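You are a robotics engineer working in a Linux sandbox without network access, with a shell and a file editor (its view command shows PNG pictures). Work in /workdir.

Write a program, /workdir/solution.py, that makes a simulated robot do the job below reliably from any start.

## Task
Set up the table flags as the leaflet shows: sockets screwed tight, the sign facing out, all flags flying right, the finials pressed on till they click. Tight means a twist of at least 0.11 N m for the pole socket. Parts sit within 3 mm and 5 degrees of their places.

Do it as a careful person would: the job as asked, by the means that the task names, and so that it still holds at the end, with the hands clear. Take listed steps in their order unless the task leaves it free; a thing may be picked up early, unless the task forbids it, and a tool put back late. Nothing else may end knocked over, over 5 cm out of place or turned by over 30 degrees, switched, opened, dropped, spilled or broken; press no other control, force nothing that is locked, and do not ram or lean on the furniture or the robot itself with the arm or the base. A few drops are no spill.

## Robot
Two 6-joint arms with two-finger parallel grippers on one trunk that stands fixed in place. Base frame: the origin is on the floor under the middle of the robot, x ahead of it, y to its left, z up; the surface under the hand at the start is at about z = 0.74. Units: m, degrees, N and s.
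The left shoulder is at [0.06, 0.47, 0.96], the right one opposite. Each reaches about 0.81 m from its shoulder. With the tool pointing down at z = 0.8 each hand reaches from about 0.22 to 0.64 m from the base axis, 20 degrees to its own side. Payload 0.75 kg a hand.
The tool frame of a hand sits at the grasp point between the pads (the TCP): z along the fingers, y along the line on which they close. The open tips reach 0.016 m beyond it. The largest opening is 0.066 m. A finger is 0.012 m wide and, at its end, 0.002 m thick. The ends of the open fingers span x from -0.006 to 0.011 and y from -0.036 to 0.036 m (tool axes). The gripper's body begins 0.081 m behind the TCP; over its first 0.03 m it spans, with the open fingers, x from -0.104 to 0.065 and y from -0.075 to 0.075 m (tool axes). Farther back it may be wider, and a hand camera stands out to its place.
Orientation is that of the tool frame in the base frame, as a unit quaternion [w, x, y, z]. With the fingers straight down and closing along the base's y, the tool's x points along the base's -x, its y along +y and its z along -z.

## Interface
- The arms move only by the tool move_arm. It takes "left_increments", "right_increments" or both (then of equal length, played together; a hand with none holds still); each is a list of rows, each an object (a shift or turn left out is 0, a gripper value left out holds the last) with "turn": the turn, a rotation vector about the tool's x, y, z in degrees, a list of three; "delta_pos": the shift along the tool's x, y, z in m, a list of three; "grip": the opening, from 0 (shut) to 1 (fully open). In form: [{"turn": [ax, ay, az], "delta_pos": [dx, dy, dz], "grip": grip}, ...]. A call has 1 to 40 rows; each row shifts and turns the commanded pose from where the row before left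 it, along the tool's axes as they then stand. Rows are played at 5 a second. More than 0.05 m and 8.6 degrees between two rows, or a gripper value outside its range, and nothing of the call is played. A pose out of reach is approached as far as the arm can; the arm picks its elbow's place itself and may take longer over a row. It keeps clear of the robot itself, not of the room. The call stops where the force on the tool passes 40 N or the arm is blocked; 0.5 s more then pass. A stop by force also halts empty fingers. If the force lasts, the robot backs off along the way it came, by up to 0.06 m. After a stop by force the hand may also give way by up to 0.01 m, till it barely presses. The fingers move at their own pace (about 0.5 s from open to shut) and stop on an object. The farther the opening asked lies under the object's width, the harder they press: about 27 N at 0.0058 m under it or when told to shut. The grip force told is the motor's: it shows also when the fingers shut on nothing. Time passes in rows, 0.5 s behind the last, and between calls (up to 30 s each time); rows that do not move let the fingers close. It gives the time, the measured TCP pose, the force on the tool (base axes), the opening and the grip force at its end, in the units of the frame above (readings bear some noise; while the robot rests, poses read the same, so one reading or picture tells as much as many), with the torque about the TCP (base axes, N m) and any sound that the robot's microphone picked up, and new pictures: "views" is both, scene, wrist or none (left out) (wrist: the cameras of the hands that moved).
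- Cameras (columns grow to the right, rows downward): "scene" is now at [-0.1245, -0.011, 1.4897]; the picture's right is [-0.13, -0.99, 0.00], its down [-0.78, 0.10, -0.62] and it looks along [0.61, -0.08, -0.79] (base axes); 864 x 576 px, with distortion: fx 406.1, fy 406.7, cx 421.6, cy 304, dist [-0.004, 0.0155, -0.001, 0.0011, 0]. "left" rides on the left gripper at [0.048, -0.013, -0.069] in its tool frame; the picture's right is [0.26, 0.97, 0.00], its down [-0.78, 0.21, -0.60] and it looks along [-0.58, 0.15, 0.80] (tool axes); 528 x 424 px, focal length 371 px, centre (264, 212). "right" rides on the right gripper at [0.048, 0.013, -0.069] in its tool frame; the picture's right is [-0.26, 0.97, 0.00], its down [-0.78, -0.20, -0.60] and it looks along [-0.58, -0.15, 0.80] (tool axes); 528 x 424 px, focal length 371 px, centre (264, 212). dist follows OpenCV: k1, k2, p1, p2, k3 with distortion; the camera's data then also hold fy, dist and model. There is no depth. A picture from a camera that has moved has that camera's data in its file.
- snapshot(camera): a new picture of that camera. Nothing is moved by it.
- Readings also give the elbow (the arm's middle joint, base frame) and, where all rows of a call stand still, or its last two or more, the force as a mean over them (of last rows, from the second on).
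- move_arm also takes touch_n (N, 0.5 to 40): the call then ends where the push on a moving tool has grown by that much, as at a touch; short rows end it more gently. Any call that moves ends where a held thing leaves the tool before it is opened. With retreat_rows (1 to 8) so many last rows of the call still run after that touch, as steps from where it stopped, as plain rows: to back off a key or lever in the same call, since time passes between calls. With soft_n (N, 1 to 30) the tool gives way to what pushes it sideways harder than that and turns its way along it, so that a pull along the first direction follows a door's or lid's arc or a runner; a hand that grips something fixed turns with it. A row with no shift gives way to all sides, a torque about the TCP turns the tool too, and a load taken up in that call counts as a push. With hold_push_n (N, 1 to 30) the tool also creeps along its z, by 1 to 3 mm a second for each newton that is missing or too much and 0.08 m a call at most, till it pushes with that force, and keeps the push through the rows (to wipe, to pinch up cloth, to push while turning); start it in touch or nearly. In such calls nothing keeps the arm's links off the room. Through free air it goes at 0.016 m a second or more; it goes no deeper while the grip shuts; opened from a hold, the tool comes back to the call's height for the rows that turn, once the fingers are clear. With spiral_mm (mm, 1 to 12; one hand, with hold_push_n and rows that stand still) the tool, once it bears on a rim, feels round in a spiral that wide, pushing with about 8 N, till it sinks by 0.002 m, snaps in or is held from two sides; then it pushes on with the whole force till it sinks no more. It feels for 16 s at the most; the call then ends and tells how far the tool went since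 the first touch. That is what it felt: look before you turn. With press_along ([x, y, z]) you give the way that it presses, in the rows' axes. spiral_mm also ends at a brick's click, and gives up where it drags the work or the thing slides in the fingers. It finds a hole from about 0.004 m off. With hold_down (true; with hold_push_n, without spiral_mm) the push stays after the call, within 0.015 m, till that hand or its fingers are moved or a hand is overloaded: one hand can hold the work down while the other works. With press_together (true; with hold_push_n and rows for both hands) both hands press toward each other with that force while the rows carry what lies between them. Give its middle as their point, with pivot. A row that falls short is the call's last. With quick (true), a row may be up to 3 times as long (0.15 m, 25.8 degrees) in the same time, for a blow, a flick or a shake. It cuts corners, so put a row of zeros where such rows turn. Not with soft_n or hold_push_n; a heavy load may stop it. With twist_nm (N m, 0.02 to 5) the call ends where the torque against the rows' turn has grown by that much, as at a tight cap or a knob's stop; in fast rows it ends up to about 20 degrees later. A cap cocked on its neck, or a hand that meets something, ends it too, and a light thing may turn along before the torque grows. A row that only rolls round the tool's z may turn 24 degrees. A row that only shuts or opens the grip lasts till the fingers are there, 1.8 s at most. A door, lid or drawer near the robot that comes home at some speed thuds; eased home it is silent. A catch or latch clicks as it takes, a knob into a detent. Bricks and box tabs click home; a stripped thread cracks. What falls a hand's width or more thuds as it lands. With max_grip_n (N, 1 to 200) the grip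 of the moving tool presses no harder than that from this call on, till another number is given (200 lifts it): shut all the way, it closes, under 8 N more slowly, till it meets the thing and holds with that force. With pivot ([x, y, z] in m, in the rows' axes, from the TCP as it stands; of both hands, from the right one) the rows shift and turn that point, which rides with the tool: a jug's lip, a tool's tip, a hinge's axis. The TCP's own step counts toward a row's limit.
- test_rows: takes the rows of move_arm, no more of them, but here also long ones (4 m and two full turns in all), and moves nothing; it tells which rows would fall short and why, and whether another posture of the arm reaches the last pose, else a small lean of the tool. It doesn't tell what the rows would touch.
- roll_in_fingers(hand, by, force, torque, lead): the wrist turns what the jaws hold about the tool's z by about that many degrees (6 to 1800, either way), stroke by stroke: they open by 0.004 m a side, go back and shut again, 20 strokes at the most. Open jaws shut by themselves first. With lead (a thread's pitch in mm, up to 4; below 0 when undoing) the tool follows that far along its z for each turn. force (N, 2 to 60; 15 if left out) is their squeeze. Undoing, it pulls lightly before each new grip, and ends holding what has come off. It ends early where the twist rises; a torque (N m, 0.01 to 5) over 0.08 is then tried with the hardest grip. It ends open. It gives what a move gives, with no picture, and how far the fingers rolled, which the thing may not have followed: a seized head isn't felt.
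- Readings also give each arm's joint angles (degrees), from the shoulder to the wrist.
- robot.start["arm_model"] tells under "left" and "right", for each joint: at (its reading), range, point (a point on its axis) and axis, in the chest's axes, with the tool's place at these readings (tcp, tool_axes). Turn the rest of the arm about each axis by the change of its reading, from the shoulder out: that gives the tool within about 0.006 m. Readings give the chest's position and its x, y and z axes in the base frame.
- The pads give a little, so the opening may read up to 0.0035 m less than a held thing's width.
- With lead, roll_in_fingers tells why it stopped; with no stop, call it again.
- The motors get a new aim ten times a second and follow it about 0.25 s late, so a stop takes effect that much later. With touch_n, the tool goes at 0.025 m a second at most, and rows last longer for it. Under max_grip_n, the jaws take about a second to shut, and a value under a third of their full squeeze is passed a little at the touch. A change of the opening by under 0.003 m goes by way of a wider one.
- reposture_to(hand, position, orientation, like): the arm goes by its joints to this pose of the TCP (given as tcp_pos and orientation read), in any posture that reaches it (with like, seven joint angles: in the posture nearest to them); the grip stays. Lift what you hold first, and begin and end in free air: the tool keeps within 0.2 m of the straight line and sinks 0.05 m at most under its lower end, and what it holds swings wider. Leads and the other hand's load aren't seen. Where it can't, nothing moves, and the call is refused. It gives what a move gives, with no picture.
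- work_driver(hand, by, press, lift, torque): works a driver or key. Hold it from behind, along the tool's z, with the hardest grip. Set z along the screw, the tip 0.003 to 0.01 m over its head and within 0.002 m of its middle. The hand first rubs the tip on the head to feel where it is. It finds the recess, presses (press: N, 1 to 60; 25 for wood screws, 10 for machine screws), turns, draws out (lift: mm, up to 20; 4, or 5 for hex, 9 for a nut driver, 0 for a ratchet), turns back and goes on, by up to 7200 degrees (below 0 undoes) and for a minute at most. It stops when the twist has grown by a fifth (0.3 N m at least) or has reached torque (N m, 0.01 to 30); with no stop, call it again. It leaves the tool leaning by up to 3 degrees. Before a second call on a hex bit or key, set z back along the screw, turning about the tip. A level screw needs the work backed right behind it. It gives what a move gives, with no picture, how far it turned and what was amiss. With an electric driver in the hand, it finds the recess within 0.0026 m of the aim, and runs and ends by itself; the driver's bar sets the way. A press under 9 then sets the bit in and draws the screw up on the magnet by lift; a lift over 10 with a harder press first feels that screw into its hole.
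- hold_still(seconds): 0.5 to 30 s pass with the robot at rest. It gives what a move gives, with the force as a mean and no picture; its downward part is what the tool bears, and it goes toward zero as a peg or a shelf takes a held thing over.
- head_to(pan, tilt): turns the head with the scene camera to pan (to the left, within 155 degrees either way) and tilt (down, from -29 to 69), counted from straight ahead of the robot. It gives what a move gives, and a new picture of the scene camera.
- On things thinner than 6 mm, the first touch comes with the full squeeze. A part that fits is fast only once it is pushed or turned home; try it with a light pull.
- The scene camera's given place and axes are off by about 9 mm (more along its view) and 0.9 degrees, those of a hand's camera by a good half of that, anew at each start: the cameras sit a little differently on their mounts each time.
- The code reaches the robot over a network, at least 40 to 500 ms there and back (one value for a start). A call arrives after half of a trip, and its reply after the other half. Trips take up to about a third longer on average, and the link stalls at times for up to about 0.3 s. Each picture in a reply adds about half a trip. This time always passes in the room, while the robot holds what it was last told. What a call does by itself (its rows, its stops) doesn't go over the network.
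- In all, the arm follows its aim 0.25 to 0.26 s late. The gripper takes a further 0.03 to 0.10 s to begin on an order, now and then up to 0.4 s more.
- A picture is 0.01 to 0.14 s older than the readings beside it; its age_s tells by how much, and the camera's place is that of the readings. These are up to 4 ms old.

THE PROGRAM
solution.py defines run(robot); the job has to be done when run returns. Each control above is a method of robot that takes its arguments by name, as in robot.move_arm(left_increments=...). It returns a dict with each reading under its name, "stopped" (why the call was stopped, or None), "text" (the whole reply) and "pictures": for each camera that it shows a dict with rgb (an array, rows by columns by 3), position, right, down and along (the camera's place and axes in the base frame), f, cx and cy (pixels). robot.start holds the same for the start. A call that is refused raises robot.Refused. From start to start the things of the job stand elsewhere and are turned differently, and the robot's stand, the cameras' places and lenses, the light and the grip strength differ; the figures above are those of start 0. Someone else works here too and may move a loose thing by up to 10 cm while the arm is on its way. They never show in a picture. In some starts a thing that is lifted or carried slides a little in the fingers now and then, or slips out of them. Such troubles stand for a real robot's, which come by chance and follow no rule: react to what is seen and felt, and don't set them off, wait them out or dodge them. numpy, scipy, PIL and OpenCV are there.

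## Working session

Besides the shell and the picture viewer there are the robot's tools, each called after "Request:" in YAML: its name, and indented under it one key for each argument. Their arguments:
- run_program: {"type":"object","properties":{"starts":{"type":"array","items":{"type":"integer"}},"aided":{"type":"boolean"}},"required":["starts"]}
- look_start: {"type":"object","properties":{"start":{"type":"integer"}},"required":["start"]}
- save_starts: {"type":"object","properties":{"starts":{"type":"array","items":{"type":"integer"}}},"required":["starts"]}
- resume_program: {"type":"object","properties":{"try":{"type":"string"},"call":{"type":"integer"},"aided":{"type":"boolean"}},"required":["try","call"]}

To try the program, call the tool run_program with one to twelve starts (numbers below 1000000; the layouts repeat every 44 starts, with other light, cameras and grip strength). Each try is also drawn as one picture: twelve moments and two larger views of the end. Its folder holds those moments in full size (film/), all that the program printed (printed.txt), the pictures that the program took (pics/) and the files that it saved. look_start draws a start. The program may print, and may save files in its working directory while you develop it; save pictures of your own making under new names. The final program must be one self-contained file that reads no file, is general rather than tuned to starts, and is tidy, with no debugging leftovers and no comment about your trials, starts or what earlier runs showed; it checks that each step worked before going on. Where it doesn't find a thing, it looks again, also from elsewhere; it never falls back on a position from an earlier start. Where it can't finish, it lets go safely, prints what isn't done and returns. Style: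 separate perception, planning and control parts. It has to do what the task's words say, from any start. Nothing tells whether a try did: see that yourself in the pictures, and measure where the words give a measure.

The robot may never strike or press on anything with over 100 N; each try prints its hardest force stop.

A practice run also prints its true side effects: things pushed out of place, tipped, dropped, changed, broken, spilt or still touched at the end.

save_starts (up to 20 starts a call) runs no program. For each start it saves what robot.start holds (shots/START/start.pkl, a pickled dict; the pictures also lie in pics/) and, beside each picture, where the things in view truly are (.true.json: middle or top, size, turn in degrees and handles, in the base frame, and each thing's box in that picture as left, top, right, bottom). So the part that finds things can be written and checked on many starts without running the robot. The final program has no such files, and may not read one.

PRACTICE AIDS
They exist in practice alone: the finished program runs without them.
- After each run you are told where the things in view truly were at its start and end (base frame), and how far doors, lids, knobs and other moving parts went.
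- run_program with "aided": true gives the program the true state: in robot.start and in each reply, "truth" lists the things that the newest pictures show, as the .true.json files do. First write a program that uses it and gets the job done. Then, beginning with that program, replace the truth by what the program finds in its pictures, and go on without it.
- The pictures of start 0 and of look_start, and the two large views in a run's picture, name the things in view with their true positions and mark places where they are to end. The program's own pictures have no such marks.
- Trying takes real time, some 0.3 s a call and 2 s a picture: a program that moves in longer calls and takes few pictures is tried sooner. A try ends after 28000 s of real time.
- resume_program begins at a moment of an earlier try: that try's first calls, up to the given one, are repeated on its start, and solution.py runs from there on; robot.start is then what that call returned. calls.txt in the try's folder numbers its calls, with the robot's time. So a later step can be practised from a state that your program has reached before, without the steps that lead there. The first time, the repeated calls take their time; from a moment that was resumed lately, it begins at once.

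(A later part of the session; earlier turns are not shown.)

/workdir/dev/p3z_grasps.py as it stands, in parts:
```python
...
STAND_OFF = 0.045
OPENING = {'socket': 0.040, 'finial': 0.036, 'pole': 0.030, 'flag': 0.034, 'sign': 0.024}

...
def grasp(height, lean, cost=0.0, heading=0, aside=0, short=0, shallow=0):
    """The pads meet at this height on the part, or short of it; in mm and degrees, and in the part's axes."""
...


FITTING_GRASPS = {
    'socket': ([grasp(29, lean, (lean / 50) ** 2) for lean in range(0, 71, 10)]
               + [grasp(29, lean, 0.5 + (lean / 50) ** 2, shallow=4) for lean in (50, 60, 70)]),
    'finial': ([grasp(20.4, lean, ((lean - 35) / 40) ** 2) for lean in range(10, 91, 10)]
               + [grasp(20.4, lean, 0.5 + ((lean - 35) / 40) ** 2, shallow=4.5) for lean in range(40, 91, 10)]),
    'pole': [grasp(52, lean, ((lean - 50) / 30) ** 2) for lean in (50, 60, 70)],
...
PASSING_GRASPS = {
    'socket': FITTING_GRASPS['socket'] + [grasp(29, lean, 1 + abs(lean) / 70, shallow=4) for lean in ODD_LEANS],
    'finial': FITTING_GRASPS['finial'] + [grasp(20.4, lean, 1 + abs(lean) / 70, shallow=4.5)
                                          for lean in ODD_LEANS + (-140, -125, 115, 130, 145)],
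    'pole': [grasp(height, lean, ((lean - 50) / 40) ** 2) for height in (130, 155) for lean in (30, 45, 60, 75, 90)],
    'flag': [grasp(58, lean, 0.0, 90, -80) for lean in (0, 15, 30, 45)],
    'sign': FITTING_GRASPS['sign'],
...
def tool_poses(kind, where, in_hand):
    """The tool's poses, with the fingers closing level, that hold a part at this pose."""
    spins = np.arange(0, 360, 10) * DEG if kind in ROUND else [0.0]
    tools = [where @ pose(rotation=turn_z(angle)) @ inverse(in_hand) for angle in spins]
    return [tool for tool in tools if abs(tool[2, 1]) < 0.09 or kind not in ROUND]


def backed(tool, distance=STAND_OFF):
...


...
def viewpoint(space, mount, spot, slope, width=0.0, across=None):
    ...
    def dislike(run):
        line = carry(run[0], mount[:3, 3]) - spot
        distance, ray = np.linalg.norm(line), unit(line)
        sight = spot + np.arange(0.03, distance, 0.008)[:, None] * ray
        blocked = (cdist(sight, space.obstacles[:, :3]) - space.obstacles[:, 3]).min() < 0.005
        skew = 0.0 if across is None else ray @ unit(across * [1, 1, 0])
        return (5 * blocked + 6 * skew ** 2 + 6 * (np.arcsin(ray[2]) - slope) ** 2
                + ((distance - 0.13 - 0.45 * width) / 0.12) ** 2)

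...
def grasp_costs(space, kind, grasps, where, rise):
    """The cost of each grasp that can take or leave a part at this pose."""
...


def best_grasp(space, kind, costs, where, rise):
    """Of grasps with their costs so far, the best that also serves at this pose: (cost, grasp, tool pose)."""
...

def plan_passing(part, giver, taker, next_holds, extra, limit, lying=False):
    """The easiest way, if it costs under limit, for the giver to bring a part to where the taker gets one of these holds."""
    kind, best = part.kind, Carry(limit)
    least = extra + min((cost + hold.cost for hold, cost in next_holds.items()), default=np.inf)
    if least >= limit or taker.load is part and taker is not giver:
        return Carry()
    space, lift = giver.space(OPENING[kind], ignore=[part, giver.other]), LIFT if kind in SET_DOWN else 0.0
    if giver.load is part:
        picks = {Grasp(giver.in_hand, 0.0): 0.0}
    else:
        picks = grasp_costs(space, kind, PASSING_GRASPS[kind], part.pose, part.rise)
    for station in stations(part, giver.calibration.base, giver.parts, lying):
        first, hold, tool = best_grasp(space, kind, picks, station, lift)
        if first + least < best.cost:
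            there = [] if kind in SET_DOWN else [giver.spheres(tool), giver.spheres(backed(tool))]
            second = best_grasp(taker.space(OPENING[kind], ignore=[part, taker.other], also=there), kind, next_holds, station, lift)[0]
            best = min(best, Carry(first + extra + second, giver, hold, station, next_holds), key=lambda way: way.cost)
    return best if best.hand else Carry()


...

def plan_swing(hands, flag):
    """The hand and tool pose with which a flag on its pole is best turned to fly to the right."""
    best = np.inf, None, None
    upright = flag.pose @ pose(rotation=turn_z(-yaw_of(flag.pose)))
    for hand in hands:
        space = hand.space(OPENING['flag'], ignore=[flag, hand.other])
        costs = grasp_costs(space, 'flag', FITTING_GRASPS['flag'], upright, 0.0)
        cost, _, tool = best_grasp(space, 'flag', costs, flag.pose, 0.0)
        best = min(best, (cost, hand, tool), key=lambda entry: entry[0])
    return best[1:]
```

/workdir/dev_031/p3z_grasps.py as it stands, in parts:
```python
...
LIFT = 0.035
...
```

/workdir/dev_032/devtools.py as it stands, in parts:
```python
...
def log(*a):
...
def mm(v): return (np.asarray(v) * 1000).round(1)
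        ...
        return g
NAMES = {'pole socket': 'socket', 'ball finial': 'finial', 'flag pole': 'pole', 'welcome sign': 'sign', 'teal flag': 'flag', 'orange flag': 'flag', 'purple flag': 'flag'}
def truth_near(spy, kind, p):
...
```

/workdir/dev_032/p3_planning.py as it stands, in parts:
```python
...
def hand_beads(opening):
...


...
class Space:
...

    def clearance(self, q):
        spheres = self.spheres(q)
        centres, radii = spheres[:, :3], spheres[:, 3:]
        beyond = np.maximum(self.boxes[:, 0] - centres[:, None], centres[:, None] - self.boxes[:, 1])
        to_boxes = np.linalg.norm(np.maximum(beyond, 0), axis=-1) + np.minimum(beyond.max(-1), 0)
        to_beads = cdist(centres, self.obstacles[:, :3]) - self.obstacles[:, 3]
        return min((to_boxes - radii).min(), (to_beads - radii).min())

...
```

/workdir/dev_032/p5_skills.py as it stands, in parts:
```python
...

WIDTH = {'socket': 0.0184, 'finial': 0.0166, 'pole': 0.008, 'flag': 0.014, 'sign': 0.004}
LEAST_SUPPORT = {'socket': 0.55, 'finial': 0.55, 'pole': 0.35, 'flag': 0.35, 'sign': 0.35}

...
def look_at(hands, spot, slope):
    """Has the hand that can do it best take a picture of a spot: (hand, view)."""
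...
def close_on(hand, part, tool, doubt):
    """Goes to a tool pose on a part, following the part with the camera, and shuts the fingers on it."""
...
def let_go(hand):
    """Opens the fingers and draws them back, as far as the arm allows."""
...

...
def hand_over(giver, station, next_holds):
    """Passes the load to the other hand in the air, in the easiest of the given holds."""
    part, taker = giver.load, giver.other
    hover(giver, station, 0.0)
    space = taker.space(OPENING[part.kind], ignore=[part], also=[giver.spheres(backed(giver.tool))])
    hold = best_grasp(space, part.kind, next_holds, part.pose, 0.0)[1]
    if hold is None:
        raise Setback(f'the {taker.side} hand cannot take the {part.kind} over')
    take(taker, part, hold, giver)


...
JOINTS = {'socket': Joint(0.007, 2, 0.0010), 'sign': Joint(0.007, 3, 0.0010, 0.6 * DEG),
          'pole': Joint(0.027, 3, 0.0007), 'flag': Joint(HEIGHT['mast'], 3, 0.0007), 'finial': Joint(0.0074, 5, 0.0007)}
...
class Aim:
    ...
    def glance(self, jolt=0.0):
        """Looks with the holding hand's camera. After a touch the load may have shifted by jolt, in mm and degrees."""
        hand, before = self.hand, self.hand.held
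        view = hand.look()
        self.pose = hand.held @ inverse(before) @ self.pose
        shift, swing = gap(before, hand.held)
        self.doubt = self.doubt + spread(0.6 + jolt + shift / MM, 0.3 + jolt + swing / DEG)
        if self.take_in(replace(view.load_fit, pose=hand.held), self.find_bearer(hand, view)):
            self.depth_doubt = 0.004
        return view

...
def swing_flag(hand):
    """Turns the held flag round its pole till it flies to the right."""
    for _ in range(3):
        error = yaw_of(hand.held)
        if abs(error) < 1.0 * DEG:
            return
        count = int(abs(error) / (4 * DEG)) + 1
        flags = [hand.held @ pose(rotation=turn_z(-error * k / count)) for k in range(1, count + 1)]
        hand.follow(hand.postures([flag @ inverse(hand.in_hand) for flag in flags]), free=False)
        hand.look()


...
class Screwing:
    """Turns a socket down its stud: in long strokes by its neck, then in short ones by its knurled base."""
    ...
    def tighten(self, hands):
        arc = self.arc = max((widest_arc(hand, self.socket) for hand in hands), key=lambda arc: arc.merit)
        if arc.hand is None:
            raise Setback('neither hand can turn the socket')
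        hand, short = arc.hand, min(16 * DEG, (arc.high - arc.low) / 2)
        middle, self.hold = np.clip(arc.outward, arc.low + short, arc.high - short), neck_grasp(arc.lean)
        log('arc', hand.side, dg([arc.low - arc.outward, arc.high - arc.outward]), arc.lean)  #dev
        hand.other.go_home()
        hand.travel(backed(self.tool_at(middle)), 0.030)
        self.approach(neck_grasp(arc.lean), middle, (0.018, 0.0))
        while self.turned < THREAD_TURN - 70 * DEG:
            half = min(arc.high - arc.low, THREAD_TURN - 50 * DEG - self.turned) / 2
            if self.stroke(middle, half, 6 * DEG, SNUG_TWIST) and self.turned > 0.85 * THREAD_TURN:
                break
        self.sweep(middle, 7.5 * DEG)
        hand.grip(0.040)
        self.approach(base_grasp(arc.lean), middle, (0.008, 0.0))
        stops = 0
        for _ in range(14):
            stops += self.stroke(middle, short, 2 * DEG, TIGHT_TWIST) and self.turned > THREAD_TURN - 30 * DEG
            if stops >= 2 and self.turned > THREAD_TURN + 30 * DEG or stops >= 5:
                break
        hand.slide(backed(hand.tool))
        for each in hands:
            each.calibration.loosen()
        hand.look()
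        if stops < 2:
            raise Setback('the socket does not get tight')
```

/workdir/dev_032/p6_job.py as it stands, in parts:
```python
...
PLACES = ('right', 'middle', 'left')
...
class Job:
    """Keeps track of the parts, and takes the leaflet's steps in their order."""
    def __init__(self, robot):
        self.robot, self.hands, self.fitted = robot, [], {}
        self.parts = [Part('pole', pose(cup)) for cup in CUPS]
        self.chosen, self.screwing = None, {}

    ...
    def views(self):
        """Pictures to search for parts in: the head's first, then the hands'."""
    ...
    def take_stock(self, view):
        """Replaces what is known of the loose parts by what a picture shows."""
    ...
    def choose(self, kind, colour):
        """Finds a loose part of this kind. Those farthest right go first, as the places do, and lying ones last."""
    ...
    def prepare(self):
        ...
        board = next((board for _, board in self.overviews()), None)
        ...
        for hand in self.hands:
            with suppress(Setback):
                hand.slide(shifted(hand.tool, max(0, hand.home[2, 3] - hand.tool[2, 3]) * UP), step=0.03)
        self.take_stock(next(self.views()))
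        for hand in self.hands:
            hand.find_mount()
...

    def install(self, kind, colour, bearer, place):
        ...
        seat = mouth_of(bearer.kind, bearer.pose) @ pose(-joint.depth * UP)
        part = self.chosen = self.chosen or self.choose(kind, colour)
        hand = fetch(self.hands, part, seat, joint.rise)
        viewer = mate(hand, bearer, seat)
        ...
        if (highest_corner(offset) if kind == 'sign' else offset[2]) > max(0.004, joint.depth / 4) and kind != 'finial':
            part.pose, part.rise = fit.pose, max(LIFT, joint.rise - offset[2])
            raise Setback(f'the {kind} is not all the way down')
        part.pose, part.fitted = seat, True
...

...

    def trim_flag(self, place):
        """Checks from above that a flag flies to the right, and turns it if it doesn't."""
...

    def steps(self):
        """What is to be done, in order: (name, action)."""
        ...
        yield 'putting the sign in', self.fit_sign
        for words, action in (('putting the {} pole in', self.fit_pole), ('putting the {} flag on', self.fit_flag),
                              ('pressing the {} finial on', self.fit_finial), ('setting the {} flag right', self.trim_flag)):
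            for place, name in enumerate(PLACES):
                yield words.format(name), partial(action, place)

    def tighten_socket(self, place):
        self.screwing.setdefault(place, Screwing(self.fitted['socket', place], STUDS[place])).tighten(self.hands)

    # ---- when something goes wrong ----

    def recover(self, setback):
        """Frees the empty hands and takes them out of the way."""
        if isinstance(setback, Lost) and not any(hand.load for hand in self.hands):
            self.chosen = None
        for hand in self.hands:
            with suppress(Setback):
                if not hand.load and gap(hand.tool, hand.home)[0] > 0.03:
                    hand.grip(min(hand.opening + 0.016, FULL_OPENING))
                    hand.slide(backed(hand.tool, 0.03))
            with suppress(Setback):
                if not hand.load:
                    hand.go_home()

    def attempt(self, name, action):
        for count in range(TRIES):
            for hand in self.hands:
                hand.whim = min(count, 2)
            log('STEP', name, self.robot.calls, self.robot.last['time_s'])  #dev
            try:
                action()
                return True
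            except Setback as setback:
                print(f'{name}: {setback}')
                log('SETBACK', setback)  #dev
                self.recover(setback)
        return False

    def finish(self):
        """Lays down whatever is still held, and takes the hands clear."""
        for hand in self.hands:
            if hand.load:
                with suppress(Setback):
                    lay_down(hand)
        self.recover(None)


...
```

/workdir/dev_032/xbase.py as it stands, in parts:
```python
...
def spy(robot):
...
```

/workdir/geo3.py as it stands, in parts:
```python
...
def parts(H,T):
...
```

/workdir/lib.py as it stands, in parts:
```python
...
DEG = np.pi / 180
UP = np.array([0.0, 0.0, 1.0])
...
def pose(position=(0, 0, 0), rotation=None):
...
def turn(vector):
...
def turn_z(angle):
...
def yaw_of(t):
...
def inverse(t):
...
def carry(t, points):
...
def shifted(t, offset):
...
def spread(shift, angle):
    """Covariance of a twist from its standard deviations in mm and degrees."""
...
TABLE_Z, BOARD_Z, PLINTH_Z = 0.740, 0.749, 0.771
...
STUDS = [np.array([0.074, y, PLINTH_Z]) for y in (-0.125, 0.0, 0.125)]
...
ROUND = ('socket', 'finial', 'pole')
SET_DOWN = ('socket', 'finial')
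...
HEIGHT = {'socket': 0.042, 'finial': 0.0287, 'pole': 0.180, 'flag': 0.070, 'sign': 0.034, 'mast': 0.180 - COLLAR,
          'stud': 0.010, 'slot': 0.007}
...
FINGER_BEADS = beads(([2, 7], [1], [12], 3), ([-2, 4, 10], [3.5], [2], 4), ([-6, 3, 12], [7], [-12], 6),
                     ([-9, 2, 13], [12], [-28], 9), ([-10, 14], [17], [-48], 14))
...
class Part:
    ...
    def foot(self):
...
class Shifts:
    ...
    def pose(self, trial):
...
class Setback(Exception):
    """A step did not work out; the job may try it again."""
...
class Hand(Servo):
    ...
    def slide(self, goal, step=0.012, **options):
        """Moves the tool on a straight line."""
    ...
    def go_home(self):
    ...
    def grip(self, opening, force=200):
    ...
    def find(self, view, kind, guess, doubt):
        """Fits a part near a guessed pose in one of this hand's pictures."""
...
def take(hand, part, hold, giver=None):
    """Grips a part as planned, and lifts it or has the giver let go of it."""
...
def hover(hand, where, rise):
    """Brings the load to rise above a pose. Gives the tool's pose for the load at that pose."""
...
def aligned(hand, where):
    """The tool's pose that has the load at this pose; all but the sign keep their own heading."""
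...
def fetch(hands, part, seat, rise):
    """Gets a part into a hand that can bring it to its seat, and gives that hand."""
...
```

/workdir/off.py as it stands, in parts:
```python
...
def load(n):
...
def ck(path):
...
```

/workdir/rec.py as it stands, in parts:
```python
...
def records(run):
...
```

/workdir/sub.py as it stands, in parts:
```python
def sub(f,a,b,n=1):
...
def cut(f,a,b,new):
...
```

```bash
cd /workdir && show(){ awk -v k="$2" '/^STEP screwing/{p=($4==k)} /^STEP putting/{p=0} p&&/^(arc|stroke)/' runs/$1/dev.txt | tail -${3:-7} | sed -E "s/array//; s/\(\(?\[[^]]*\]\), -?[0-9.]+\)//; s/'\[[^]]*\]//; s/[()']//g" | tr -s ' '; echo; }; show 032_start51 left 8; show 032_start85 left; show 032_start48 right; show 032_start57 middle; show 032_start57 right 14; show 032_start84 left; show 032_start67 right; ls runs/032_start51
```

```text
stroke [100.1 -99.9] total 599.7 0.1 False 18.2 [ 0.7 -0. 0.5] 0.09 3 0, 
stroke [100. -99.9] total 799.6 0.1 False 18.1 [0.7 0.2 0.7] 0.06 165 0, 
stroke [100. -99.5] total 999.0 0.1 False 18.1 [ 0.6 -0.2 0.1] 0.12 -35 0, 
stroke [ 20.8 -20. ] total 1039.8 0.1 False 17.9 [0.5 0.1 0.6] 0.11 -76 0, 
stroke [ 15.8 -15.5] total 1071.2 0.15 False 27.4 [-0.4 0.4 0.9] 0.18 -104 0, 
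stroke [16.3 3.4] total 1084.1 0.15 True 27.0 [-0.8 0.4 1. ] -0.11 -110 0, 
stroke [16. -4.7] total 1104.8 0.15 True 27.1 [-0.5 0.6 -0.6] -0.32 -117 0, 
stroke [15.7 -9.5] total 1129.9 0.15 True 27.5 [-0.7 0.9 0.3] -0.28 -121 0, 

stroke [ 75. -70.2] total 725.6 0.1 False 18.2 [ 1.1 -1.9 4.6] 0.18 94 0, 
stroke [ 75. -70.2] total 870.9 0.1 False 18.5 [ 2.1 -1.3 4.7] 0.13 -52 0, 
stroke [ 75.2 -70.3] total 1016.4 0.1 False 18.3 [ 2.2 -1.5 4.5] 0.12 164 0, 
stroke [ 11.7 -11.9] total 1040.0 0.1 False 17.8 [ 0.8 0.6 -2.2] 0.14 141 0, 
stroke [ 16. -16.] total 1072.0 0.15 False 27.3 [ 1.5 -0.5 1.9] 0.17 109 0, 
stroke [ 16. -12.7] total 1100.8 0.15 True 27.0 [ 2.8 0. -1.1] -0.14 92 0, 
stroke [ 16. -13.2] total 1130.0 0.15 True 26.9 [ 1.8 1.8 -0.3] -0.16 92 0, 

stroke [100. -99.9] total 799.9 0.1 False 17.9 [ 0.1 -1.4 -2.1] 0.14 139 0, 
stroke [ 99.7 -100. ] total 999.6 0.1 False 18.2 [3. 0.1 0.8] 0.12 -61 0, 
stroke [ 20. -20.1] total 1039.6 0.1 False 18.3 [ 0.7 -0.6 0.2] 0.15 -103 0, 
stroke [ 16.1 -15.8] total 1071.5 0.15 False 27.1 [-0.3 0.1 0.6] 0.3 -135 0, 
stroke [16. -8.4] total 1095.9 0.15 True 27.0 [-0.1 -0.3 0.6] -0.08 -151 0, 
stroke [16.1 14. ] total 1098.0 0.15 True 27.0 [ 0.2 -0.2 -0.3] -0.23 -154 0, 
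stroke [ 16.6 -15.2] total 1129.8 0.15 False 26.8 [-2. -0.8 -1.5] 0.47 -156 0, 

stroke [ 99.8 -100.1] total 799.2 0.1 False 18.5 [ 0.1 -0.4 -0.2] 0.09 61 0, 
stroke [ 100. -100.1] total 999.4 0.1 False 18.1 [-0.1 0.2 0.9] 0.07 -139 0, 
stroke [ 20.2 -20.7] total 1040.3 0.1 False 18.1 [ 0.7 -0.3 2. ] 0.05 180 0, 
stroke [ 16. -15.9] total 1072.2 0.15 False 27.5 [ 0.7 -0.1 0.8] 0.29 149 0, 
stroke [15.9 -3.4] total 1091.5 0.15 True 27.5 [-1.2 -0.9 0.8] -0.16 140 0, 
stroke [ 16.3 -15.5] total 1123.4 0.15 False 27.4 [ 0.5 -0.3 -1.2] 0.38 133 0, 
stroke [15.9 11.1] total 1128.1 0.15 True 27.1 [-0.3 -0.3 -0.8] -0.18 133 0, 

arc right [-100. 100.] 0
stroke [ 99.9 -100. ] total 199.8 0.1 False 18.7 [ 0.2 -1.2 0.5] 0.11 87 0, 
stroke [ 100.1 -100.4] total 400.3 0.1 False 18.4 [-0.2 -0. 0.4] 0.06 -114 0, 
stroke [ 99.9 -100.3] total 600.5 0.1 False 18.7 [0.2 0.4 0. ] 0.16 46 0, 
stroke [ 100. -100.4] total 800.9 0.1 False 18.3 [0.3 0.4 0. ] 0.06 -152 0, 
stroke [ 100.3 -100.4] total 1001.5 0.1 False 18.4 [0.3 0.5 0. ] 0.1 6 0, 
stroke [ 19.4 -19.5] total 1040.4 0.1 False 18.5 [ 0.1 -0.5 0.1] 0.07 -33 0, 
stroke [ 15.8 -16.4] total 1072.6 0.15 False 26.3 [0.5 0.1 0. ] 0.11 -65 0, 
stroke [ 15.9 -16.6] total 1105.2 0.15 False 26.5 [ 0.5 -0.2 -0.1] 0.03 -99 0, 
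stroke [ 15.7 -14.6] total 1135.5 0.15 True 26.5 [2.1 0.2 0.2] -0.14 -133 0, 
stroke [ 16.1 -15.9] total 1167.5 0.15 False 26.8 [1.9 0.4 1.6] 0.15 -138 0, 
stroke [ 16.2 -15.9] total 1199.7 0.15 False 26.4 [2.4 0.4 1.4] 0.17 -138 0, 
stroke [ 16.1 -16.1] total 1231.9 0.15 False 26.5 [2.9 0.4 1.8] 0.17 -138 0, 
stroke [15.8 15.5] total 1232.1 0.15 True 26.3 [ 0.1 -0.1 0.6] -0.11 -138 0, 

stroke [ 69.4 -70. ] total 838.4 0.1 False 18.3 [1.7 0.5 2. ] 0.05 -75 0, 
stroke [ 70.1 -70.1] total 978.6 0.1 False 18.1 [2.1 1.9 1.3] 0.15 150 0, 
stroke [ 31. -30.8] total 1040.3 0.1 False 18.5 [1.3 2.1 0.4] 0.09 88 0, 
stroke [ 16. -16.] total 1072.3 0.15 False 26.4 [0.6 1.2 0.4] 0.14 57 0, 
stroke [16. 2.2] total 1086.1 0.15 True 26.4 [0.7 0.5 0.6] -0.11 42 0, 
stroke [15.7 -2.1] total 1104.0 0.15 True 27.2 [ 0.9 0.8 -0.5] -0.24 37 0, 
stroke [16. -2.1] total 1122.0 0.15 True 27.6 [ 0.2 1.2 -0.7] -0.15 37 0, 

stroke [100. -99.5] total 799.2 0.1 False 18.1 [ 1.5 -1.1 -1.2] 0.16 112 0, 
stroke [ 99.9 -99.8] total 998.9 0.1 False 18.6 [ 1.4 -1.4 -2. ] 0.16 -89 0, 
stroke [ 20.5 -20.3] total 1039.6 0.1 False 18.3 [ 0.9 -0.7 -0.5] 0.18 -131 0, 
stroke [ 16.3 -15.8] total 1071.8 0.15 False 26.9 [ 0.9 0.2 -0.3] 0.19 -162 0, 
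stroke [16.1 -7.7] total 1095.5 0.15 True 26.6 [0.8 0.2 0.7] -0.17 -179 0, 
stroke [15.9 10.3] total 1101.1 0.15 True 27.1 [0.4 0.4 0. ] -0.16 175 0, 
stroke [ 16.2 -15.2] total 1132.5 0.15 False 27.0 [-0.2 -0.3 -0.5] 0.46 174 0, 

calls.txt
ck_10_599.pkl
ck_11_665.pkl
ck_12_714.pkl
ck_13_761.pkl
ck_14_977.pkl
ck_15_1021.pkl
ck_16_1081.pkl
ck_17_1127.pkl
ck_18_1147.pkl
ck_19_1171.pkl
ck_1_40.pkl
ck_2_86.pkl
ck_3_177.pkl
ck_4_219.pkl
ck_5_321.pkl
ck_6_361.pkl
ck_7_444.pkl
ck_8_509.pkl
ck_9_558.pkl
dbg
dev.txt
film
film.png
fits.pkl
pics
plays.pkl
printed.txt
solution.py
times.txt
```

```bash
cd /workdir && awk '/STEP putting the sign/{p=1} /STEP putting the right pole/{p=0} p' runs/032_start86/dev.txt | grep -E "STEP|plan|probe|seated|SETB|aim step" | cut -c1-150 | head -40; grep -E "^STEP|SETBACK" runs/032_start86/dev.txt | cut -c6-60 | tr '\n' ';'; for d in runs/032_*; do grep -h "probe" $d/dev.txt | awk '{$1="";print}' | sed -E 's/\(array.*//; s/\[\]//' | tr -s ' ' | tr '\n' ';'; grep "seated sign" $d/dev.txt; done
```

```text
STEP putting the sign in 636 974.7
plan sign 2.4 right False
plan sign 0.0 right False
    aim step [-0.  -0.3  0. ] [ 0. -0. -0.] miss [ 0.2  2.5 12.9] [-0.1  0.1  0.1] sd [0.4 2.5 2.5]
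    aim step [ 0.  -0.6 -0.4] [-0.3 -0.1 -0.1] miss [ 0.2  3.1 13.4] [0.2 0.2 0.2] sd [0.4 0.5 0.4]
    aim step [ 0.1 -0.   0. ] [0.  0.  0.1] miss [-0.5  3.4 10.1] [3.9 0.1 0. ] sd [0.3 0.9 0.8]
    aim step [-0.  -0.2 -0.3] [-0.  -0.  -0.1] miss [-0.5  3.6 10.4] [3.9 0.1 0.1] sd [0.3 0.4 0.3]
    aim step [ 0.1 -0.   0. ] [0.  0.  0.1] miss [-0.7  4.1  6.2] [ 4.   0.2 -0.1] sd [0.3 0.9 0.9]
    aim step [0.1 0.4 0.4] [ 0.  -0.1 -0.1] miss [-0.8  3.7  5.9] [4.  0.3 0. ] sd [0.3 0.3 0.3]
    aim step [-0.  -0.   0.1] [0.  0.1 0.2] miss [1.2 4.8 4.1] [ 4.4 -0.2  0.1] sd [0.4 1.4 1.4]
    aim step [ 0.   0.1 -0.3] [ 0.2 -0.1 -0.2] miss [1.2 4.7 4.4] [ 4.2 -0.1  0.4] sd [0.4 0.3 0.3]
    probe -0.4 [  1.6 -55.1   0. ] (array([58., -2.]), -91.0)
    aim step [-1.  -0.2  0.1] [0.  0.3 0.3] miss [-0.7  4.2  3. ] [ 4.4 -0.1  0. ] sd [0.4 2.1 2.1]
    aim step [ 0.  -0.4 -0.5] [-0.2 -0.1 -0.1] miss [-0.7  4.7  3.5] [ 4.6 -0.   0.2] sd [0.4 0.3 0.3]
    probe -1.1 [ -0.6 -55.2  -1.3] (array([58., -2.]), -91.0)
    aim step [-0.  -0.   0.1] [0.  0.1 0.1] miss [1.1 4.6 4.4] [ 4.3 -0.6  0.4] sd [0.4 1.4 1.4]
    aim step [ 0.  0. -0.] [ 0.1 -0.1 -0.2] miss [1.1 4.6 4.4] [ 4.2 -0.5  0.5] sd [0.4 0.3 0.3]
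    probe 0.3 [  1.7 -55.3   0. ] (array([58., -2.]), -91.0)
    aim step [-0.  -0.   0.1] [0.  0.2 0.1] miss [-1.5  4.4  4.4] [ 4.7  0.1 -0.2] sd [0.4 1.3 1.3]
    aim step [ 0.   0.5 -0.4] [ 0.2 -0.1 -0.1] miss [-1.5  4.   4.7] [ 4.5  0.1 -0.1] sd [0.4 0.3 0.3]
    probe -1.8 [ -1.6 -55.8  -0. ] (array([58., -2.]), -91.0)
    aim step [-0.3 -0.1  0.1] [0.  0.1 0.2] miss [2.3 5.  4.3] [ 4.4 -0.5 -0.4] sd [0.4 1.5 1.5]
    aim step [0.  0.3 0.3] [ 0.2 -0.1 -0.1] miss [2.3 4.7 4. ] [ 4.2 -0.4 -0.2] sd [0.4 0.3 0.3]
    probe 1.0 [  2.1 -55.1  -0.5] (array([58., -2.]), -91.0)
    aim step [-0.  -0.1  0.1] [-0.   0.   0.1] miss [-0.5  4.1 -0.1] [ 4.1 -0.1  0.1] sd [0.4 1.5 1.5]
    aim step [0.  0.1 0.2] [ 0.3 -0.1 -0.2] miss [-0.5  4.  -0.2] [3.9 0.  0.2] sd [0.4 0.3 0.3]
    probe -0.4 [ -0.3 -55.8  -4.3] (array([58., -2.]), -91.0)
    aim step [ 0.3 -0.1  0.1] [-0.1 -0.   0.2] miss [-0.8 -0.1 -7.3] [-0.6 -0.5  0.1] sd [0.4 2.5 2.5]
    aim step [-0.  -0.5 -0.3] [-0.5  0.  -0. ] miss [-0.8  0.4 -7. ] [-0.  -0.5  0.1] sd [0.4 0.3 0.4]
  seated sign [ 0.2 -0.2 -0.4] [-0.  -0.1  0.1]
finding the board 0 0.0;putting the right socket on 40 66.1;CK the socket slipped out of the left hand;putting the right socket on 59 95.9;screwing the right socket tight 122 185.9;putting the middle socket on 224 361.9;screwing the middle socket tight 300 464.8;putting the left socket on 446 685.8;screwing the left socket tight 486 742.7;putting the sign in 636 974.7;putting the right pole in 727 1080.1;putting the middle pole in 789 1177.0;putting the left pole in 845 1260.1;putting the right flag on 901 1338.5;putting the middle flag on 958 1423.7;putting the left flag on 1027 1530.8;pressing the right finial on 1086 1623.5;pressing the middle finial on 1157 1732.2;pressing the left finial on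 1226 1842.2;setting the right flag right 1267 1908.2;setting the middle flag right 1273 1921.2;setting the left flag right 1276 1925.3; -0.4 [ 1. 55.4 -0. ] ; -1.1 [-1.3 57.4 -2.2] ;  seated sign [ 0.7 -0.  -0.6] [-0.   0.4 -0.4]
 -0.4 [-0.2 56.6 -6. ] ;  seated sign [-0.1 -0.4 -0.3] [ 0.  -0.1 -0. ]
 -0.4 [ 1. -55.7 0. ] ; -1.1 [ -1.8 -57.6 -6.3] ;  seated sign [-0.1  0.3 -0.3] [-0.1 -0.1 -0. ]
 -0.4 [ 0.8 55.1 -0.1] ; -1.1 [-1.1 56. -2.8] ;  seated sign [ 0.   1.3 -0.3] [-0.  -0.  -0.1]
 -0.4 [ -0.5 -56.1 -4.7] ;  seated sign [-0.   1.1 -0.1] [-0.1 -0.  -0. ]
 -0.4 [ 0.2 -56.9 -0.1] ; -1.1 [ -1.2 -57.4 -5.4] ;  seated sign [ 0.3 -1.1 -0.8] [0.  0.1 0.3]
 -0.4 [ -0. -55.3 -4.2] ;  seated sign [-0.1 -1.5 -0.3] [-0.1 -0.2  0.1]
 -0.4 [ -0.8 -56.4 -0.1] ; -1.1 [ -0.8 -55.7 -0.5] ; 0.3 [ 0.4 -56.7 -4.1] ;  seated sign [ 0.   0.1 -0.2] [-0.1 -0.1  0. ]
 -0.4 [-0.2 55.9 -5.7] ;  seated sign [ 0.4  0.4 -0.5] [ 0.   0.3 -0.1]
 -0.4 [-0.6 55.4 -3.1] ;  seated sign [ 0.6  0.3 -0.5] [-0.   0.2 -0.2]
 -0.4 [ -0.3 -55.1 -4. ] ;  seated sign [-0.3 -0.9 -0.2] [ 0.  -0.2 -0.1]
 -0.4 [ 1.6 -55.1 0. ] ; -1.1 [ -0.6 -55.2 -1.3] ; 0.3 [ 1.7 -55.3 0. ] ; -1.8 [ -1.6 -55.8 -0. ] ; 1.0 [ 2.1 -55.1 -0.5] ; -0.4 [ -0.3 -55.8 -4.3] ;  seated sign [ 0.2 -0.2 -0.4] [-0.  -0.1  0.1]
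```

```bash
cd /workdir && python3 - <<'E'
from sub import *
sub('p3_planning.py','''    def clearance(self, q):
        spheres = self.spheres(q)
        centres, radii''','''    def clearance(self, q):
        return self.room(self.spheres(q))

    def room(self, spheres):
        centres, radii''')
sub('p3z_grasps.py','''        blocked = (cdist(sight, space.obstacles[:, :3]) - space.obstacles[:, 3]).min() < 0.005
''','''        blocked = space.room(np.c_[sight, np.full(len(sight), 0.005)]) < 0
''')
sub('p3z_grasps.py','''    spins = np.arange(0, 360, 10) * DEG if kind in ROUND else [0.0]
''','''    first = -yaw_of(where @ inverse(in_hand)) if where[2, 2] > 0.9 else 0.0
    spins = first + np.arange(0, 360, 10) * DEG if kind in ROUND else [0.0]
''')
sub('p3z_grasps.py','''    'pole': [grasp(height, lean, ((lean - 50) / 40) ** 2) for height in (130, 155) for lean in (30, 45, 60, 75, 90)],
''','''    'pole': ([grasp(height, lean, ((lean - 50) / 40) ** 2) for height in (130, 155) for lean in (30, 45, 60, 75, 90)]
             + [grasp(height, lean, 3.0, shallow=6.5) for height in (52, 115) for lean in (60, 75, 90, 105)]),
''')
sub('p3z_grasps.py','''def plan_passing(''','''def taking_space(taker, part, giver_spheres):
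    """The room for a hand that takes a part from the other one, with its fingers open and shut."""
    space = taker.space(OPENING[part.kind], ignore=[part, taker.other], also=giver_spheres)
    space.moving = np.r_[space.moving, hand_beads(WIDTH[part.kind])[:2 * len(FINGER_BEADS)]]
    return space


def plan_passing(''')
sub('p3z_grasps.py','''            there = [] if kind in SET_DOWN else [giver.spheres(tool), giver.spheres(backed(tool))]
            second = best_grasp(taker.space(OPENING[kind], ignore=[part, taker.other], also=there), kind, next_holds, station, lift)[0]
''','''            there = [] if kind in SET_DOWN else [giver.spheres(tool), giver.spheres(backed(tool))]
            second = best_grasp(taking_space(taker, part, there), kind, next_holds, station, lift)[0]
''')
sub('p5_skills.py','''    space = taker.space(OPENING[part.kind], ignore=[part], also=[giver.spheres(backed(giver.tool))])
''','''    space = taking_space(taker, part, [giver.spheres(), giver.spheres(backed(giver.tool))])
''')
sub('p5_skills.py','''WIDTH = {'socket': 0.0184, 'finial': 0.0166, 'pole': 0.008, 'flag': 0.014, 'sign': 0.004}
''','')
sub('p3z_grasps.py','''OPENING = {''','''WIDTH = {'socket': 0.0184, 'finial': 0.0166, 'pole': 0.008, 'flag': 0.014, 'sign': 0.004}
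OPENING = {''')
sub('p5_skills.py','if stops >= 2 and self.turned','if stops >= 3 and self.turned')
sub('p5_skills.py','self.depth_doubt = 0.004','self.depth_doubt = 0.006')
sub('p6_job.py','''        part = self.chosen = self.chosen or self.choose(kind, colour)
''','''        part = next((hand.load for hand in self.hands if hand.load), self.halfway) or self.choose(kind, colour)
''')
sub('p6_job.py','''            part.pose, part.rise = fit.pose, max(LIFT, joint.rise - offset[2])
''','''            part.pose, part.rise, self.halfway = fit.pose, max(LIFT, joint.rise - offset[2]), part
''')
sub('p6_job.py','self.chosen','self.halfway',9)
E
grep -n "halfway" dev/p6_job.py; ./build.sh; cat > t.py <<'E'
from off import *
import glob
for s in (84,54,50,86,53,59):
    job,B=ck(glob.glob(f'/workdir/runs/032_start{s}/ck_17_*')[0].split('runs/')[1])
    for k in range(3):
        flag=job.fitted['flag',k]; out=[]
        for yaw in (-6,6):
            up=flag.pose@pose(rotation=turn_z(-yaw_of(flag.pose))); f=up@pose(rotation=turn_z(yaw*DEG))
            for h in job.hands:
                sp=h.space(OPENING['flag'],ignore=[flag,h.other])
                for G in (FITTING_GRASPS['flag'],PASSING_GRASPS['flag']+[grasp(58,l,0,-90,-80) for l in (0,15,30,45)]):
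                    c,hold,t=best_grasp(sp,'flag',grasp_costs(sp,'flag',G,up,0),f,0)
                    out.append('%s%.1f'%(h.side[0],c))
            out.append('|')
        print(s,B[:2],k,' '.join(out))
E
python3 t.py
```

```text
26:        self.halfway, self.screwing = None, {}
112:        part = next((hand.load for hand in self.hands if hand.load), self.halfway) or self.choose(kind, colour)
125:            part.pose, part.rise, self.halfway = fit.pose, max(LIFT, joint.rise - offset[2]), part
128:        self.fitted[kind, place], self.halfway = part, None
201:            self.halfway = None
84 [0.488 0.   ] 0 linf linf r1.3 r0.2 | linf linf r1.5 r0.3 |
84 [0.488 0.   ] 1 linf linf rinf rinf | linf linf rinf rinf |
84 [0.488 0.   ] 2 l0.3 linf rinf rinf | l0.3 linf rinf rinf |
54 [0.338 0.   ] 0 linf linf r1.7 r0.6 | linf linf r1.5 r0.9 |
54 [0.338 0.   ] 1 linf linf r1.5 r0.6 | linf linf r2.5 r1.3 |
54 [0.338 0.   ] 2 l1.1 l1.1 r4.0 rinf | l0.8 l1.4 r4.9 rinf |
50 [ 0.488 -0.05 ] 0 linf linf r0.9 r0.2 | linf linf r1.0 r0.3 |
50 [ 0.488 -0.05 ] 1 linf linf r2.7 rinf | linf linf r3.5 rinf |
50 [ 0.488 -0.05 ] 2 l0.3 linf rinf rinf | l0.3 linf rinf rinf |
86 [ 0.538 -0.05 ] 0 linf linf r2.2 r0.4 | linf linf r2.8 r2.3 |
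86 [ 0.538 -0.05 ] 1 linf linf rinf rinf | linf linf rinf rinf |
86 [ 0.538 -0.05 ] 2 l0.4 linf rinf rinf | l0.4 linf rinf rinf |
53 [ 0.388 -0.1  ] 0 linf linf r0.9 r0.1 | linf linf r0.9 r0.2 |
53 [ 0.388 -0.1  ] 1 linf linf r0.8 r0.1 | linf linf r0.9 r0.1 |
53 [ 0.388 -0.1  ] 2 l0.3 linf r1.2 r0.7 | l0.2 linf r1.5 r1.2 |
59 [ 0.388 -0.05 ] 0 linf linf r0.9 r0.1 | linf linf r0.9 r0.1 |
59 [ 0.388 -0.05 ] 1 linf linf r0.8 r0.1 | linf linf r0.9 r0.3 |
59 [ 0.388 -0.05 ] 2 l0.3 linf r2.8 r9.7 | l0.3 linf r3.7 rinf |
```

```bash
cd /workdir && for d in runs/032_* runs/031_start{49,58,65,70,75,85,87}; do echo -n "$(basename $d): "; awk '/^    find flag/{match($0,/T \[[^]]*\] -?[0-9]+/); s=substr($0,RSTART,RLENGTH); sub(/.*\] /,"",s)} /seated flag/{printf "%s(%s) ", s, $NF} /^STEP setting/{f=1} f&&/flag yaw/{printf "| %s(%s) ", s, $3; f=0}' $d/dev.txt; echo; done
```

```text
032_start47: -91(-1.9]) -89(0.8]) -91(5.3]) | -91(-0.6) | -89(0.6) | -92(-1.9) 
032_start48: -92(-0.7]) -92(-1.1]) -90(-0.5]) | -92(-2.1) | -92(-1.7) | -91(-0.6) 
032_start50: -93(-2.8]) -93(-1.6]) -101(-9.6]) | -91(-0.3) | -95(-3.9) | -100(-9.1) 
032_start51: -91(-1.2]) -90(0.1]) -90(3.9]) | -84(5.2) | -87(3.4) | -91(-0.8) 
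032_start53: -90(-0.3]) -89(0.9]) -91(-0.9]) | -89(0.9) | -89(0.9) | -90(-0.4) 
032_start54: -90(-0.4]) -91(]) -100(4.7]) | -82(7.8) | -94(-4.4) | -99(-9.0) 
032_start57: -90(0.1]) -91(-0.2]) -91(-1.4]) | -90(0.6) | -89(1.6) | -91(-0.3) 
032_start59: -91(-1.4]) -91(-0.1]) -91(-0.3]) | -92(-1.7) | -89(0.9) | -90(0.1) 
032_start67: -89(0.2]) -92(-1.8]) -105(4.9]) | -84(6.1) | -91(-0.6) | -104(-14.3) 
032_start84: -92(-2.4]) -90(-0.8]) -89(-3.9]) | -92(-2.9) | -92(-2.7) | -92(-2.5) | -91(-1.7) 
032_start85: -90(0.1]) -91(-2.3]) -90(-1.4]) | -92(-3.1) | -92(-2.3) | -90(-0.2) 
032_start86: -93(-1.8]) -91(]) -93(-2.4]) | -90(1.4) | -91(-0.3) | -96(-5.2) 
031_start49: -92(-1.5]) -92(-1.8]) -90(0.3]) | -91(-0.5) | -92(-1.0) | -91(0.2) 
031_start58: -92(-2.2]) -90(-0.1]) -90(-4.4]) | -90(-0.4) | -88(1.6) | -90(-0.7) 
031_start65: -91(-1.2]) -91(-1.7]) -91(-0.1]) | -88(1.2) | -91(-0.6) | -90(0.4) 
031_start70: -91(-1.7]) -88(2.9]) -89(-0.2]) | -90(-0.1) | -87(3.0) | -89(0.6) 
031_start75: -90(-1.1]) -90(-0.7]) -90(-3.6]) | -90(-0.9) | -89(1.0) | -90(0.5) 
031_start85: -90(-0.9]) -91(-2.3]) -92(5.4]) | -94(-4.1) | -97(-7.3) | -35(26.7) 
031_start87: -92(-1.9]) -92(-1.9]) -91(]) | -91(-1.2) | -91(-0.8) | -91(-0.6) 
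```

```bash
cd /workdir && cat > yaws.py <<'E'
from rec import *
import sys,re
for run in sys.argv[1:]:
    steps=[(int(l.split()[-2]),' '.join(l.split()[1:-2])) for l in open(f'runs/{run}/dev.txt') if l.startswith('STEP')]
    last={}; out=[]
    for r in records(run):
        for t in r['truth']:
            if t['name'] in('teal flag','orange flag','purple flag') and abs(t['centre'][2]-0.916)<0.003:
                n=t['name'][0]
                if n in last and abs(t['yaw']-last[n][0])>=3:
                    out.append('%s %d->%d c%d-%d (%s)'%(n,last[n][0],t['yaw'],last[n][1],r['call'],[s for c,s in steps if c<r['call']][-1].replace('the ','')))
                if n not in last or abs(t['yaw']-last[n][0])>=3: last[n]=[t['yaw'],r['call']]
                last[n][1]=r['call']
    print(run,'; '.join(out))
E
python3 yaws.py 032_start{50,51,54,67,86} 031_start85
```

```text
032_start50 o -92->-95 c1324-1337 (putting left flag on); o -95->-91 c1515-1519 (setting middle flag right); t -101->-91 c1536-1540 (setting left flag right)
032_start51 p -91->-88 c902-909 (putting left flag on); o -90->-87 c1013-1021 (pressing right finial on); p -88->-85 c1013-1021 (pressing right finial on); p -85->-89 c1138-1142 (setting right flag right); o -87->-90 c1156-1164 (setting middle flag right)
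032_start54 p -90->-87 c974-989 (putting left flag on); p -87->-84 c1113-1120 (putting left flag on); o -91->-94 c1342-1349 (pressing middle finial on); p -84->-90 c1490-1494 (setting right flag right); o -94->-90 c1508-1512 (setting middle flag right); t -100->-91 c1529-1534 (setting left flag right)
032_start67 p -89->-86 c889-895 (putting left flag on); p -86->-90 c1175-1180 (setting right flag right); t -105->-91 c1199-1203 (setting left flag right)
032_start86 p -93->-90 c1149-1157 (pressing right finial on); t -93->-96 c1259-1267 (pressing left finial on); t -96->-93 c1287-1291 (setting left flag right); t -93->-90 c1293-1299 (setting left flag right)
031_start85 p -90->-93 c902-918 (putting left flag on); o -91->-94 c1334-1340 (pressing left finial on); o -94->-97 c1583-1587 (pressing left finial on); t -92->-35 c1093-1600 (pressing left finial on); p -93->-89 c1611-1615 (setting right flag right); o -97->-89 c1629-1634 (setting middle flag right); t -35->-61 c1649-1653 (setting left flag right); t -61->-91 c1667-1673 (setting left flag right)
```

```bash
cd /workdir && python3 - <<'E'
from sub import *
cut('p3z_grasps.py','def plan_swing(',None,'''def plan_swing(hands, part):
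    """The hand and tool pose with which a part is best turned round its pole to the heading of the board."""
    best = np.inf, None, None
    turned = part.pose @ pose(rotation=turn_z(-yaw_of(part.pose)))
    for hand in hands:
        space = hand.space(OPENING[part.kind], ignore=[part, hand.other])
        costs = grasp_costs(space, part.kind, FITTING_GRASPS[part.kind], turned, 0.0)
        cost, _, tool = best_grasp(space, part.kind, costs, part.pose, 0.0)
        best = min(best, (cost, hand, tool), key=lambda entry: entry[0])
    return best[1:]
''')
cut('p6_job.py','    def trim_flag(','    def steps(','''    def tighten_socket(self, place):
        self.screwing.setdefault(place, Screwing(self.fitted['socket', place], STUDS[place])).tighten(self.hands)

    def check_flag(self, place):
        """Looks at a flag from above, and gives the angle by which it misses flying to the right."""
        flag, finial = self.fitted['flag', place], self.fitted['finial', place]
        hand, view = look_at(self.hands, carry(flag.pose, [0, -0.05, 0.07]), 65 * DEG)
        fit = hand.find(view, 'flag', flag.pose, spread(2, np.array([1, 1, 12])))
        log('  flag yaw', dg(yaw_of(fit.pose)))  #dev
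        if not fit.good:
            raise Setback('the flag is not to be seen')
        flag.pose = flag.pose @ pose(rotation=turn_z(yaw_of(fit.pose) - yaw_of(flag.pose)))
        finial.pose = flag.pose @ pose((HEIGHT['mast'] - JOINTS['finial'].depth) * UP)
        return abs(yaw_of(flag.pose))

    def turn_flag(self, place):
        """Turns a flag by its sleeve or, where that is out of reach, with its pole by the finial."""
        flag = self.fitted['flag', place]
        turned = flag.pose @ pose(rotation=turn_z(-yaw_of(flag.pose)))
        for handle in (flag, self.fitted['finial', place]):
            hand, tool = plan_swing(self.hands, handle)
            if hand:
                hand.other.go_home()
                close_on(hand, replace(handle), tool, spread(2.5, 1.5))
                swing_flag(hand)
                let_go(hand)
                flag.pose = turned
                return
        raise Setback('neither hand can turn the flag')

    def trim_flags(self):
        """Turns flags that don't fly to the right, till all do with none touched since."""
        for tolerance in np.linspace(2.4, 4.0, 7) * DEG:
            settled = True
            for place in range(len(PLACES)):
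                if self.check_flag(place) > tolerance:
                    self.turn_flag(place)
                    settled = False
            if settled:
                return
        raise Setback('the flags do not stay turned')

''')
cut('p6_job.py','        for words, action in','    # ---- when something','''        for words, action in (('putting the {} pole in', self.fit_pole), ('putting the {} flag on', self.fit_flag),
                              ('pressing the {} finial on', self.fit_finial)):
            for place, name in enumerate(PLACES):
                yield words.format(name), partial(action, place)
        yield 'setting the flags to fly right', self.trim_flags

''')
sub('p5_skills.py','"""Turns the held flag round its pole till it flies to the right."""','"""Turns the held flag or finial round its pole till the flag flies to the right."""')
E
sed -n 150,200p dev/p6_job.py | head -5; python3 - <<'E'
import json
print(sorted(set(round(t['yaw']) for n in range(48) for t in json.load(open(f'/workdir/shots/{n}/pics/000_scene.true.json'))['things'] if t['name']=='welcome sign')))
E
cat dev/x12.py; ls runs/032_start84/ck_1[3-9]* runs/032_start86/ck_17* runs/032_start5[014]/ck_13* runs/032_start67/ck_13* runs/032_start54/ck_15* runs/032_start59/ck_8*
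```

```text
        pole = self.fitted['pole', place]
        self.install('flag', FLAG_COLOURS[place], pole, place)
        pole.pose = pose(pole.foot, turn([POLE_LEAN, 0, 0]))
        self.fitted['flag', place].pose = pole.pose @ pose(COLLAR * UP)

[-90]
def repost(h, aim):
    tool = h.linkage.tool(aim)
    h.take_in(h.robot.reposture_to(hand=h.side, position=tool[:3, 3].tolist(), like=np.insert(aim / DEG, 2, 0).tolist(), orientation=np.roll(Rotation.from_matrix(tool[:3, :3]).as_quat(), 1).tolist()))
    h.command = aim
def run(robot):
    job = Job(spy(robot)); board = next(job.overviews())[1]
    left, right = job.hands = [Hand(job.robot, side, inverse(board), job.parts) for side in ('left', 'right')]
    left.other, right.other = right, left
    for hand in job.hands:
        hand.anchor(); hand.slide(shifted(hand.tool, max(0, hand.home[2, 3] - hand.tool[2, 3]) * UP), step=0.03)
    h, kind, seat = left, 'socket', pose(STUDS[2] + 0.07 * UP)
    sp = h.space(0.03, ignore=[h.other]); costs = grasp_costs(sp, kind, FITTING_GRASPS[kind], seat, 0.02)
    hold = min(costs, key=lambda g: costs[g] + g.cost); tool = visit(sp, kind, seat, 0.02, hold.in_hand)[1]
    h.other.go_home(); h.travel(tool, 0.03)
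    q0 = h.q; c = h.q + h.lead(h.q, np.zeros(6)); R = np.eye(6)[5] * 1.2 * DEG; P = np.eye(6)[4] * DEG
    def rep(tag): log(tag, '%.1f' % h.reply['time_s'], dg(np.delete(h.reply['left_joint angles'], 2) * DEG), ((h.q - q0) / DEG).round(2), np.array(h.reply['left_tcp_pos']) * 1000)
    for k in range(8): h.play([c + R, c]); rep('A')
    for k in range(4): h.play([]); rep('B')
    for k in range(6): h.play([c + R, c, c, c]); rep('C')
    for k in range(16): h.play([c + 0.07 * k * P]); rep('D %.2f' % (0.07 * k))
    for k in range(16, 0, -1): h.play([c + 0.07 * k * P + R, c + 0.07 * k * P]); rep('E %.2f' % (0.07 * k))
    for k in list(range(14)) + list(range(14, 0, -1)): repost(h, c + 0.07 * k * P); rep('G %.2f' % (0.07 * k))
    for k in range(4): repost(h, c); rep('H')
runs/032_start50/ck_13_911.pkl
runs/032_start51/ck_13_761.pkl
runs/032_start54/ck_13_814.pkl
runs/032_start54/ck_15_1222.pkl
runs/032_start59/ck_8_525.pkl
runs/032_start67/ck_13_770.pkl
runs/032_start84/ck_13_870.pkl
runs/032_start84/ck_14_933.pkl
runs/032_start84/ck_15_1003.pkl
runs/032_start84/ck_16_1049.pkl
runs/032_start84/ck_17_1087.pkl
runs/032_start84/ck_18_1109.pkl
runs/032_start84/ck_19_1120.pkl
runs/032_start86/ck_17_1267.pkl
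```

```bash
cd /workdir && python3 - <<'E'
from sub import *
sub('p6_job.py','''                swing_flag(hand)
                let_go(hand)
                flag.pose = turned''','''                with suppress(Setback):
                    swing_flag(hand)
                let_go(hand)
                flag.pose = turned''')
E
cat > dev/x13.py <<'E'
def run(robot):
    job = Job(spy(robot)); job.attempt('prep', job.prepare)
    L, R = job.hands; B = job.robot.B
    seat = pose(STUDS[1] + 0.015 * UP); k = int(round(B[1] * 20) + round(B[0] * 20)) % 3
    def lay():
        part = job.choose('pole', 'brass')
        hold = best_grasp(L.space(0.03, ignore=[part, R]), 'pole', dict.fromkeys(FITTING_GRASPS['pole'], 0.0), part.pose, LIFT)[1]
        take(L, part, hold)
        spot = pose([-0.035, 0.13, BOARD_Z])
        hover(L, spot, 0.02)
        L.slide(aligned(L, shifted(spot, 0.003 * UP) @ pose(rotation=turn([(9, 9, 8)[k] * DEG, (0, -3, 2)[k] * DEG, 0]))))
        L.load = None; L.grip(0.06); L.robot.hold_still(seconds=2); L.slide(backed(L.tool))
    job.attempt('lay', lay)
    job.parts[:] = [p for p in job.parts if p.kind != 'pole' or p.foot[0] > 0.09]
    def again():
        part = next((h.load for h in job.hands if h.load), None)
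        if not part:
            job.take_stock(next(job.views())); part = [p for p in job.parts if p.kind == 'pole' and not p.upright][0]
        log('lying', mm(part.foot), mm(part.top))
        hand = fetch(job.hands, part, seat, 0.04); hover(hand, seat, 0.04); print('held again')
    job.attempt('again', again); log('END', job.robot.calls, job.robot.last['time_s'])
E
./build.sh dev/xbase.py dev/x13.py; grep -n "def choose" -A18 dev/p6_job.py | head -3
```

```text
62:    def choose(self, kind, colour):
63-        """Finds a loose part of this kind. Those farthest right go first, as the places do, and lying ones last."""
64-        for view in self.views():
```

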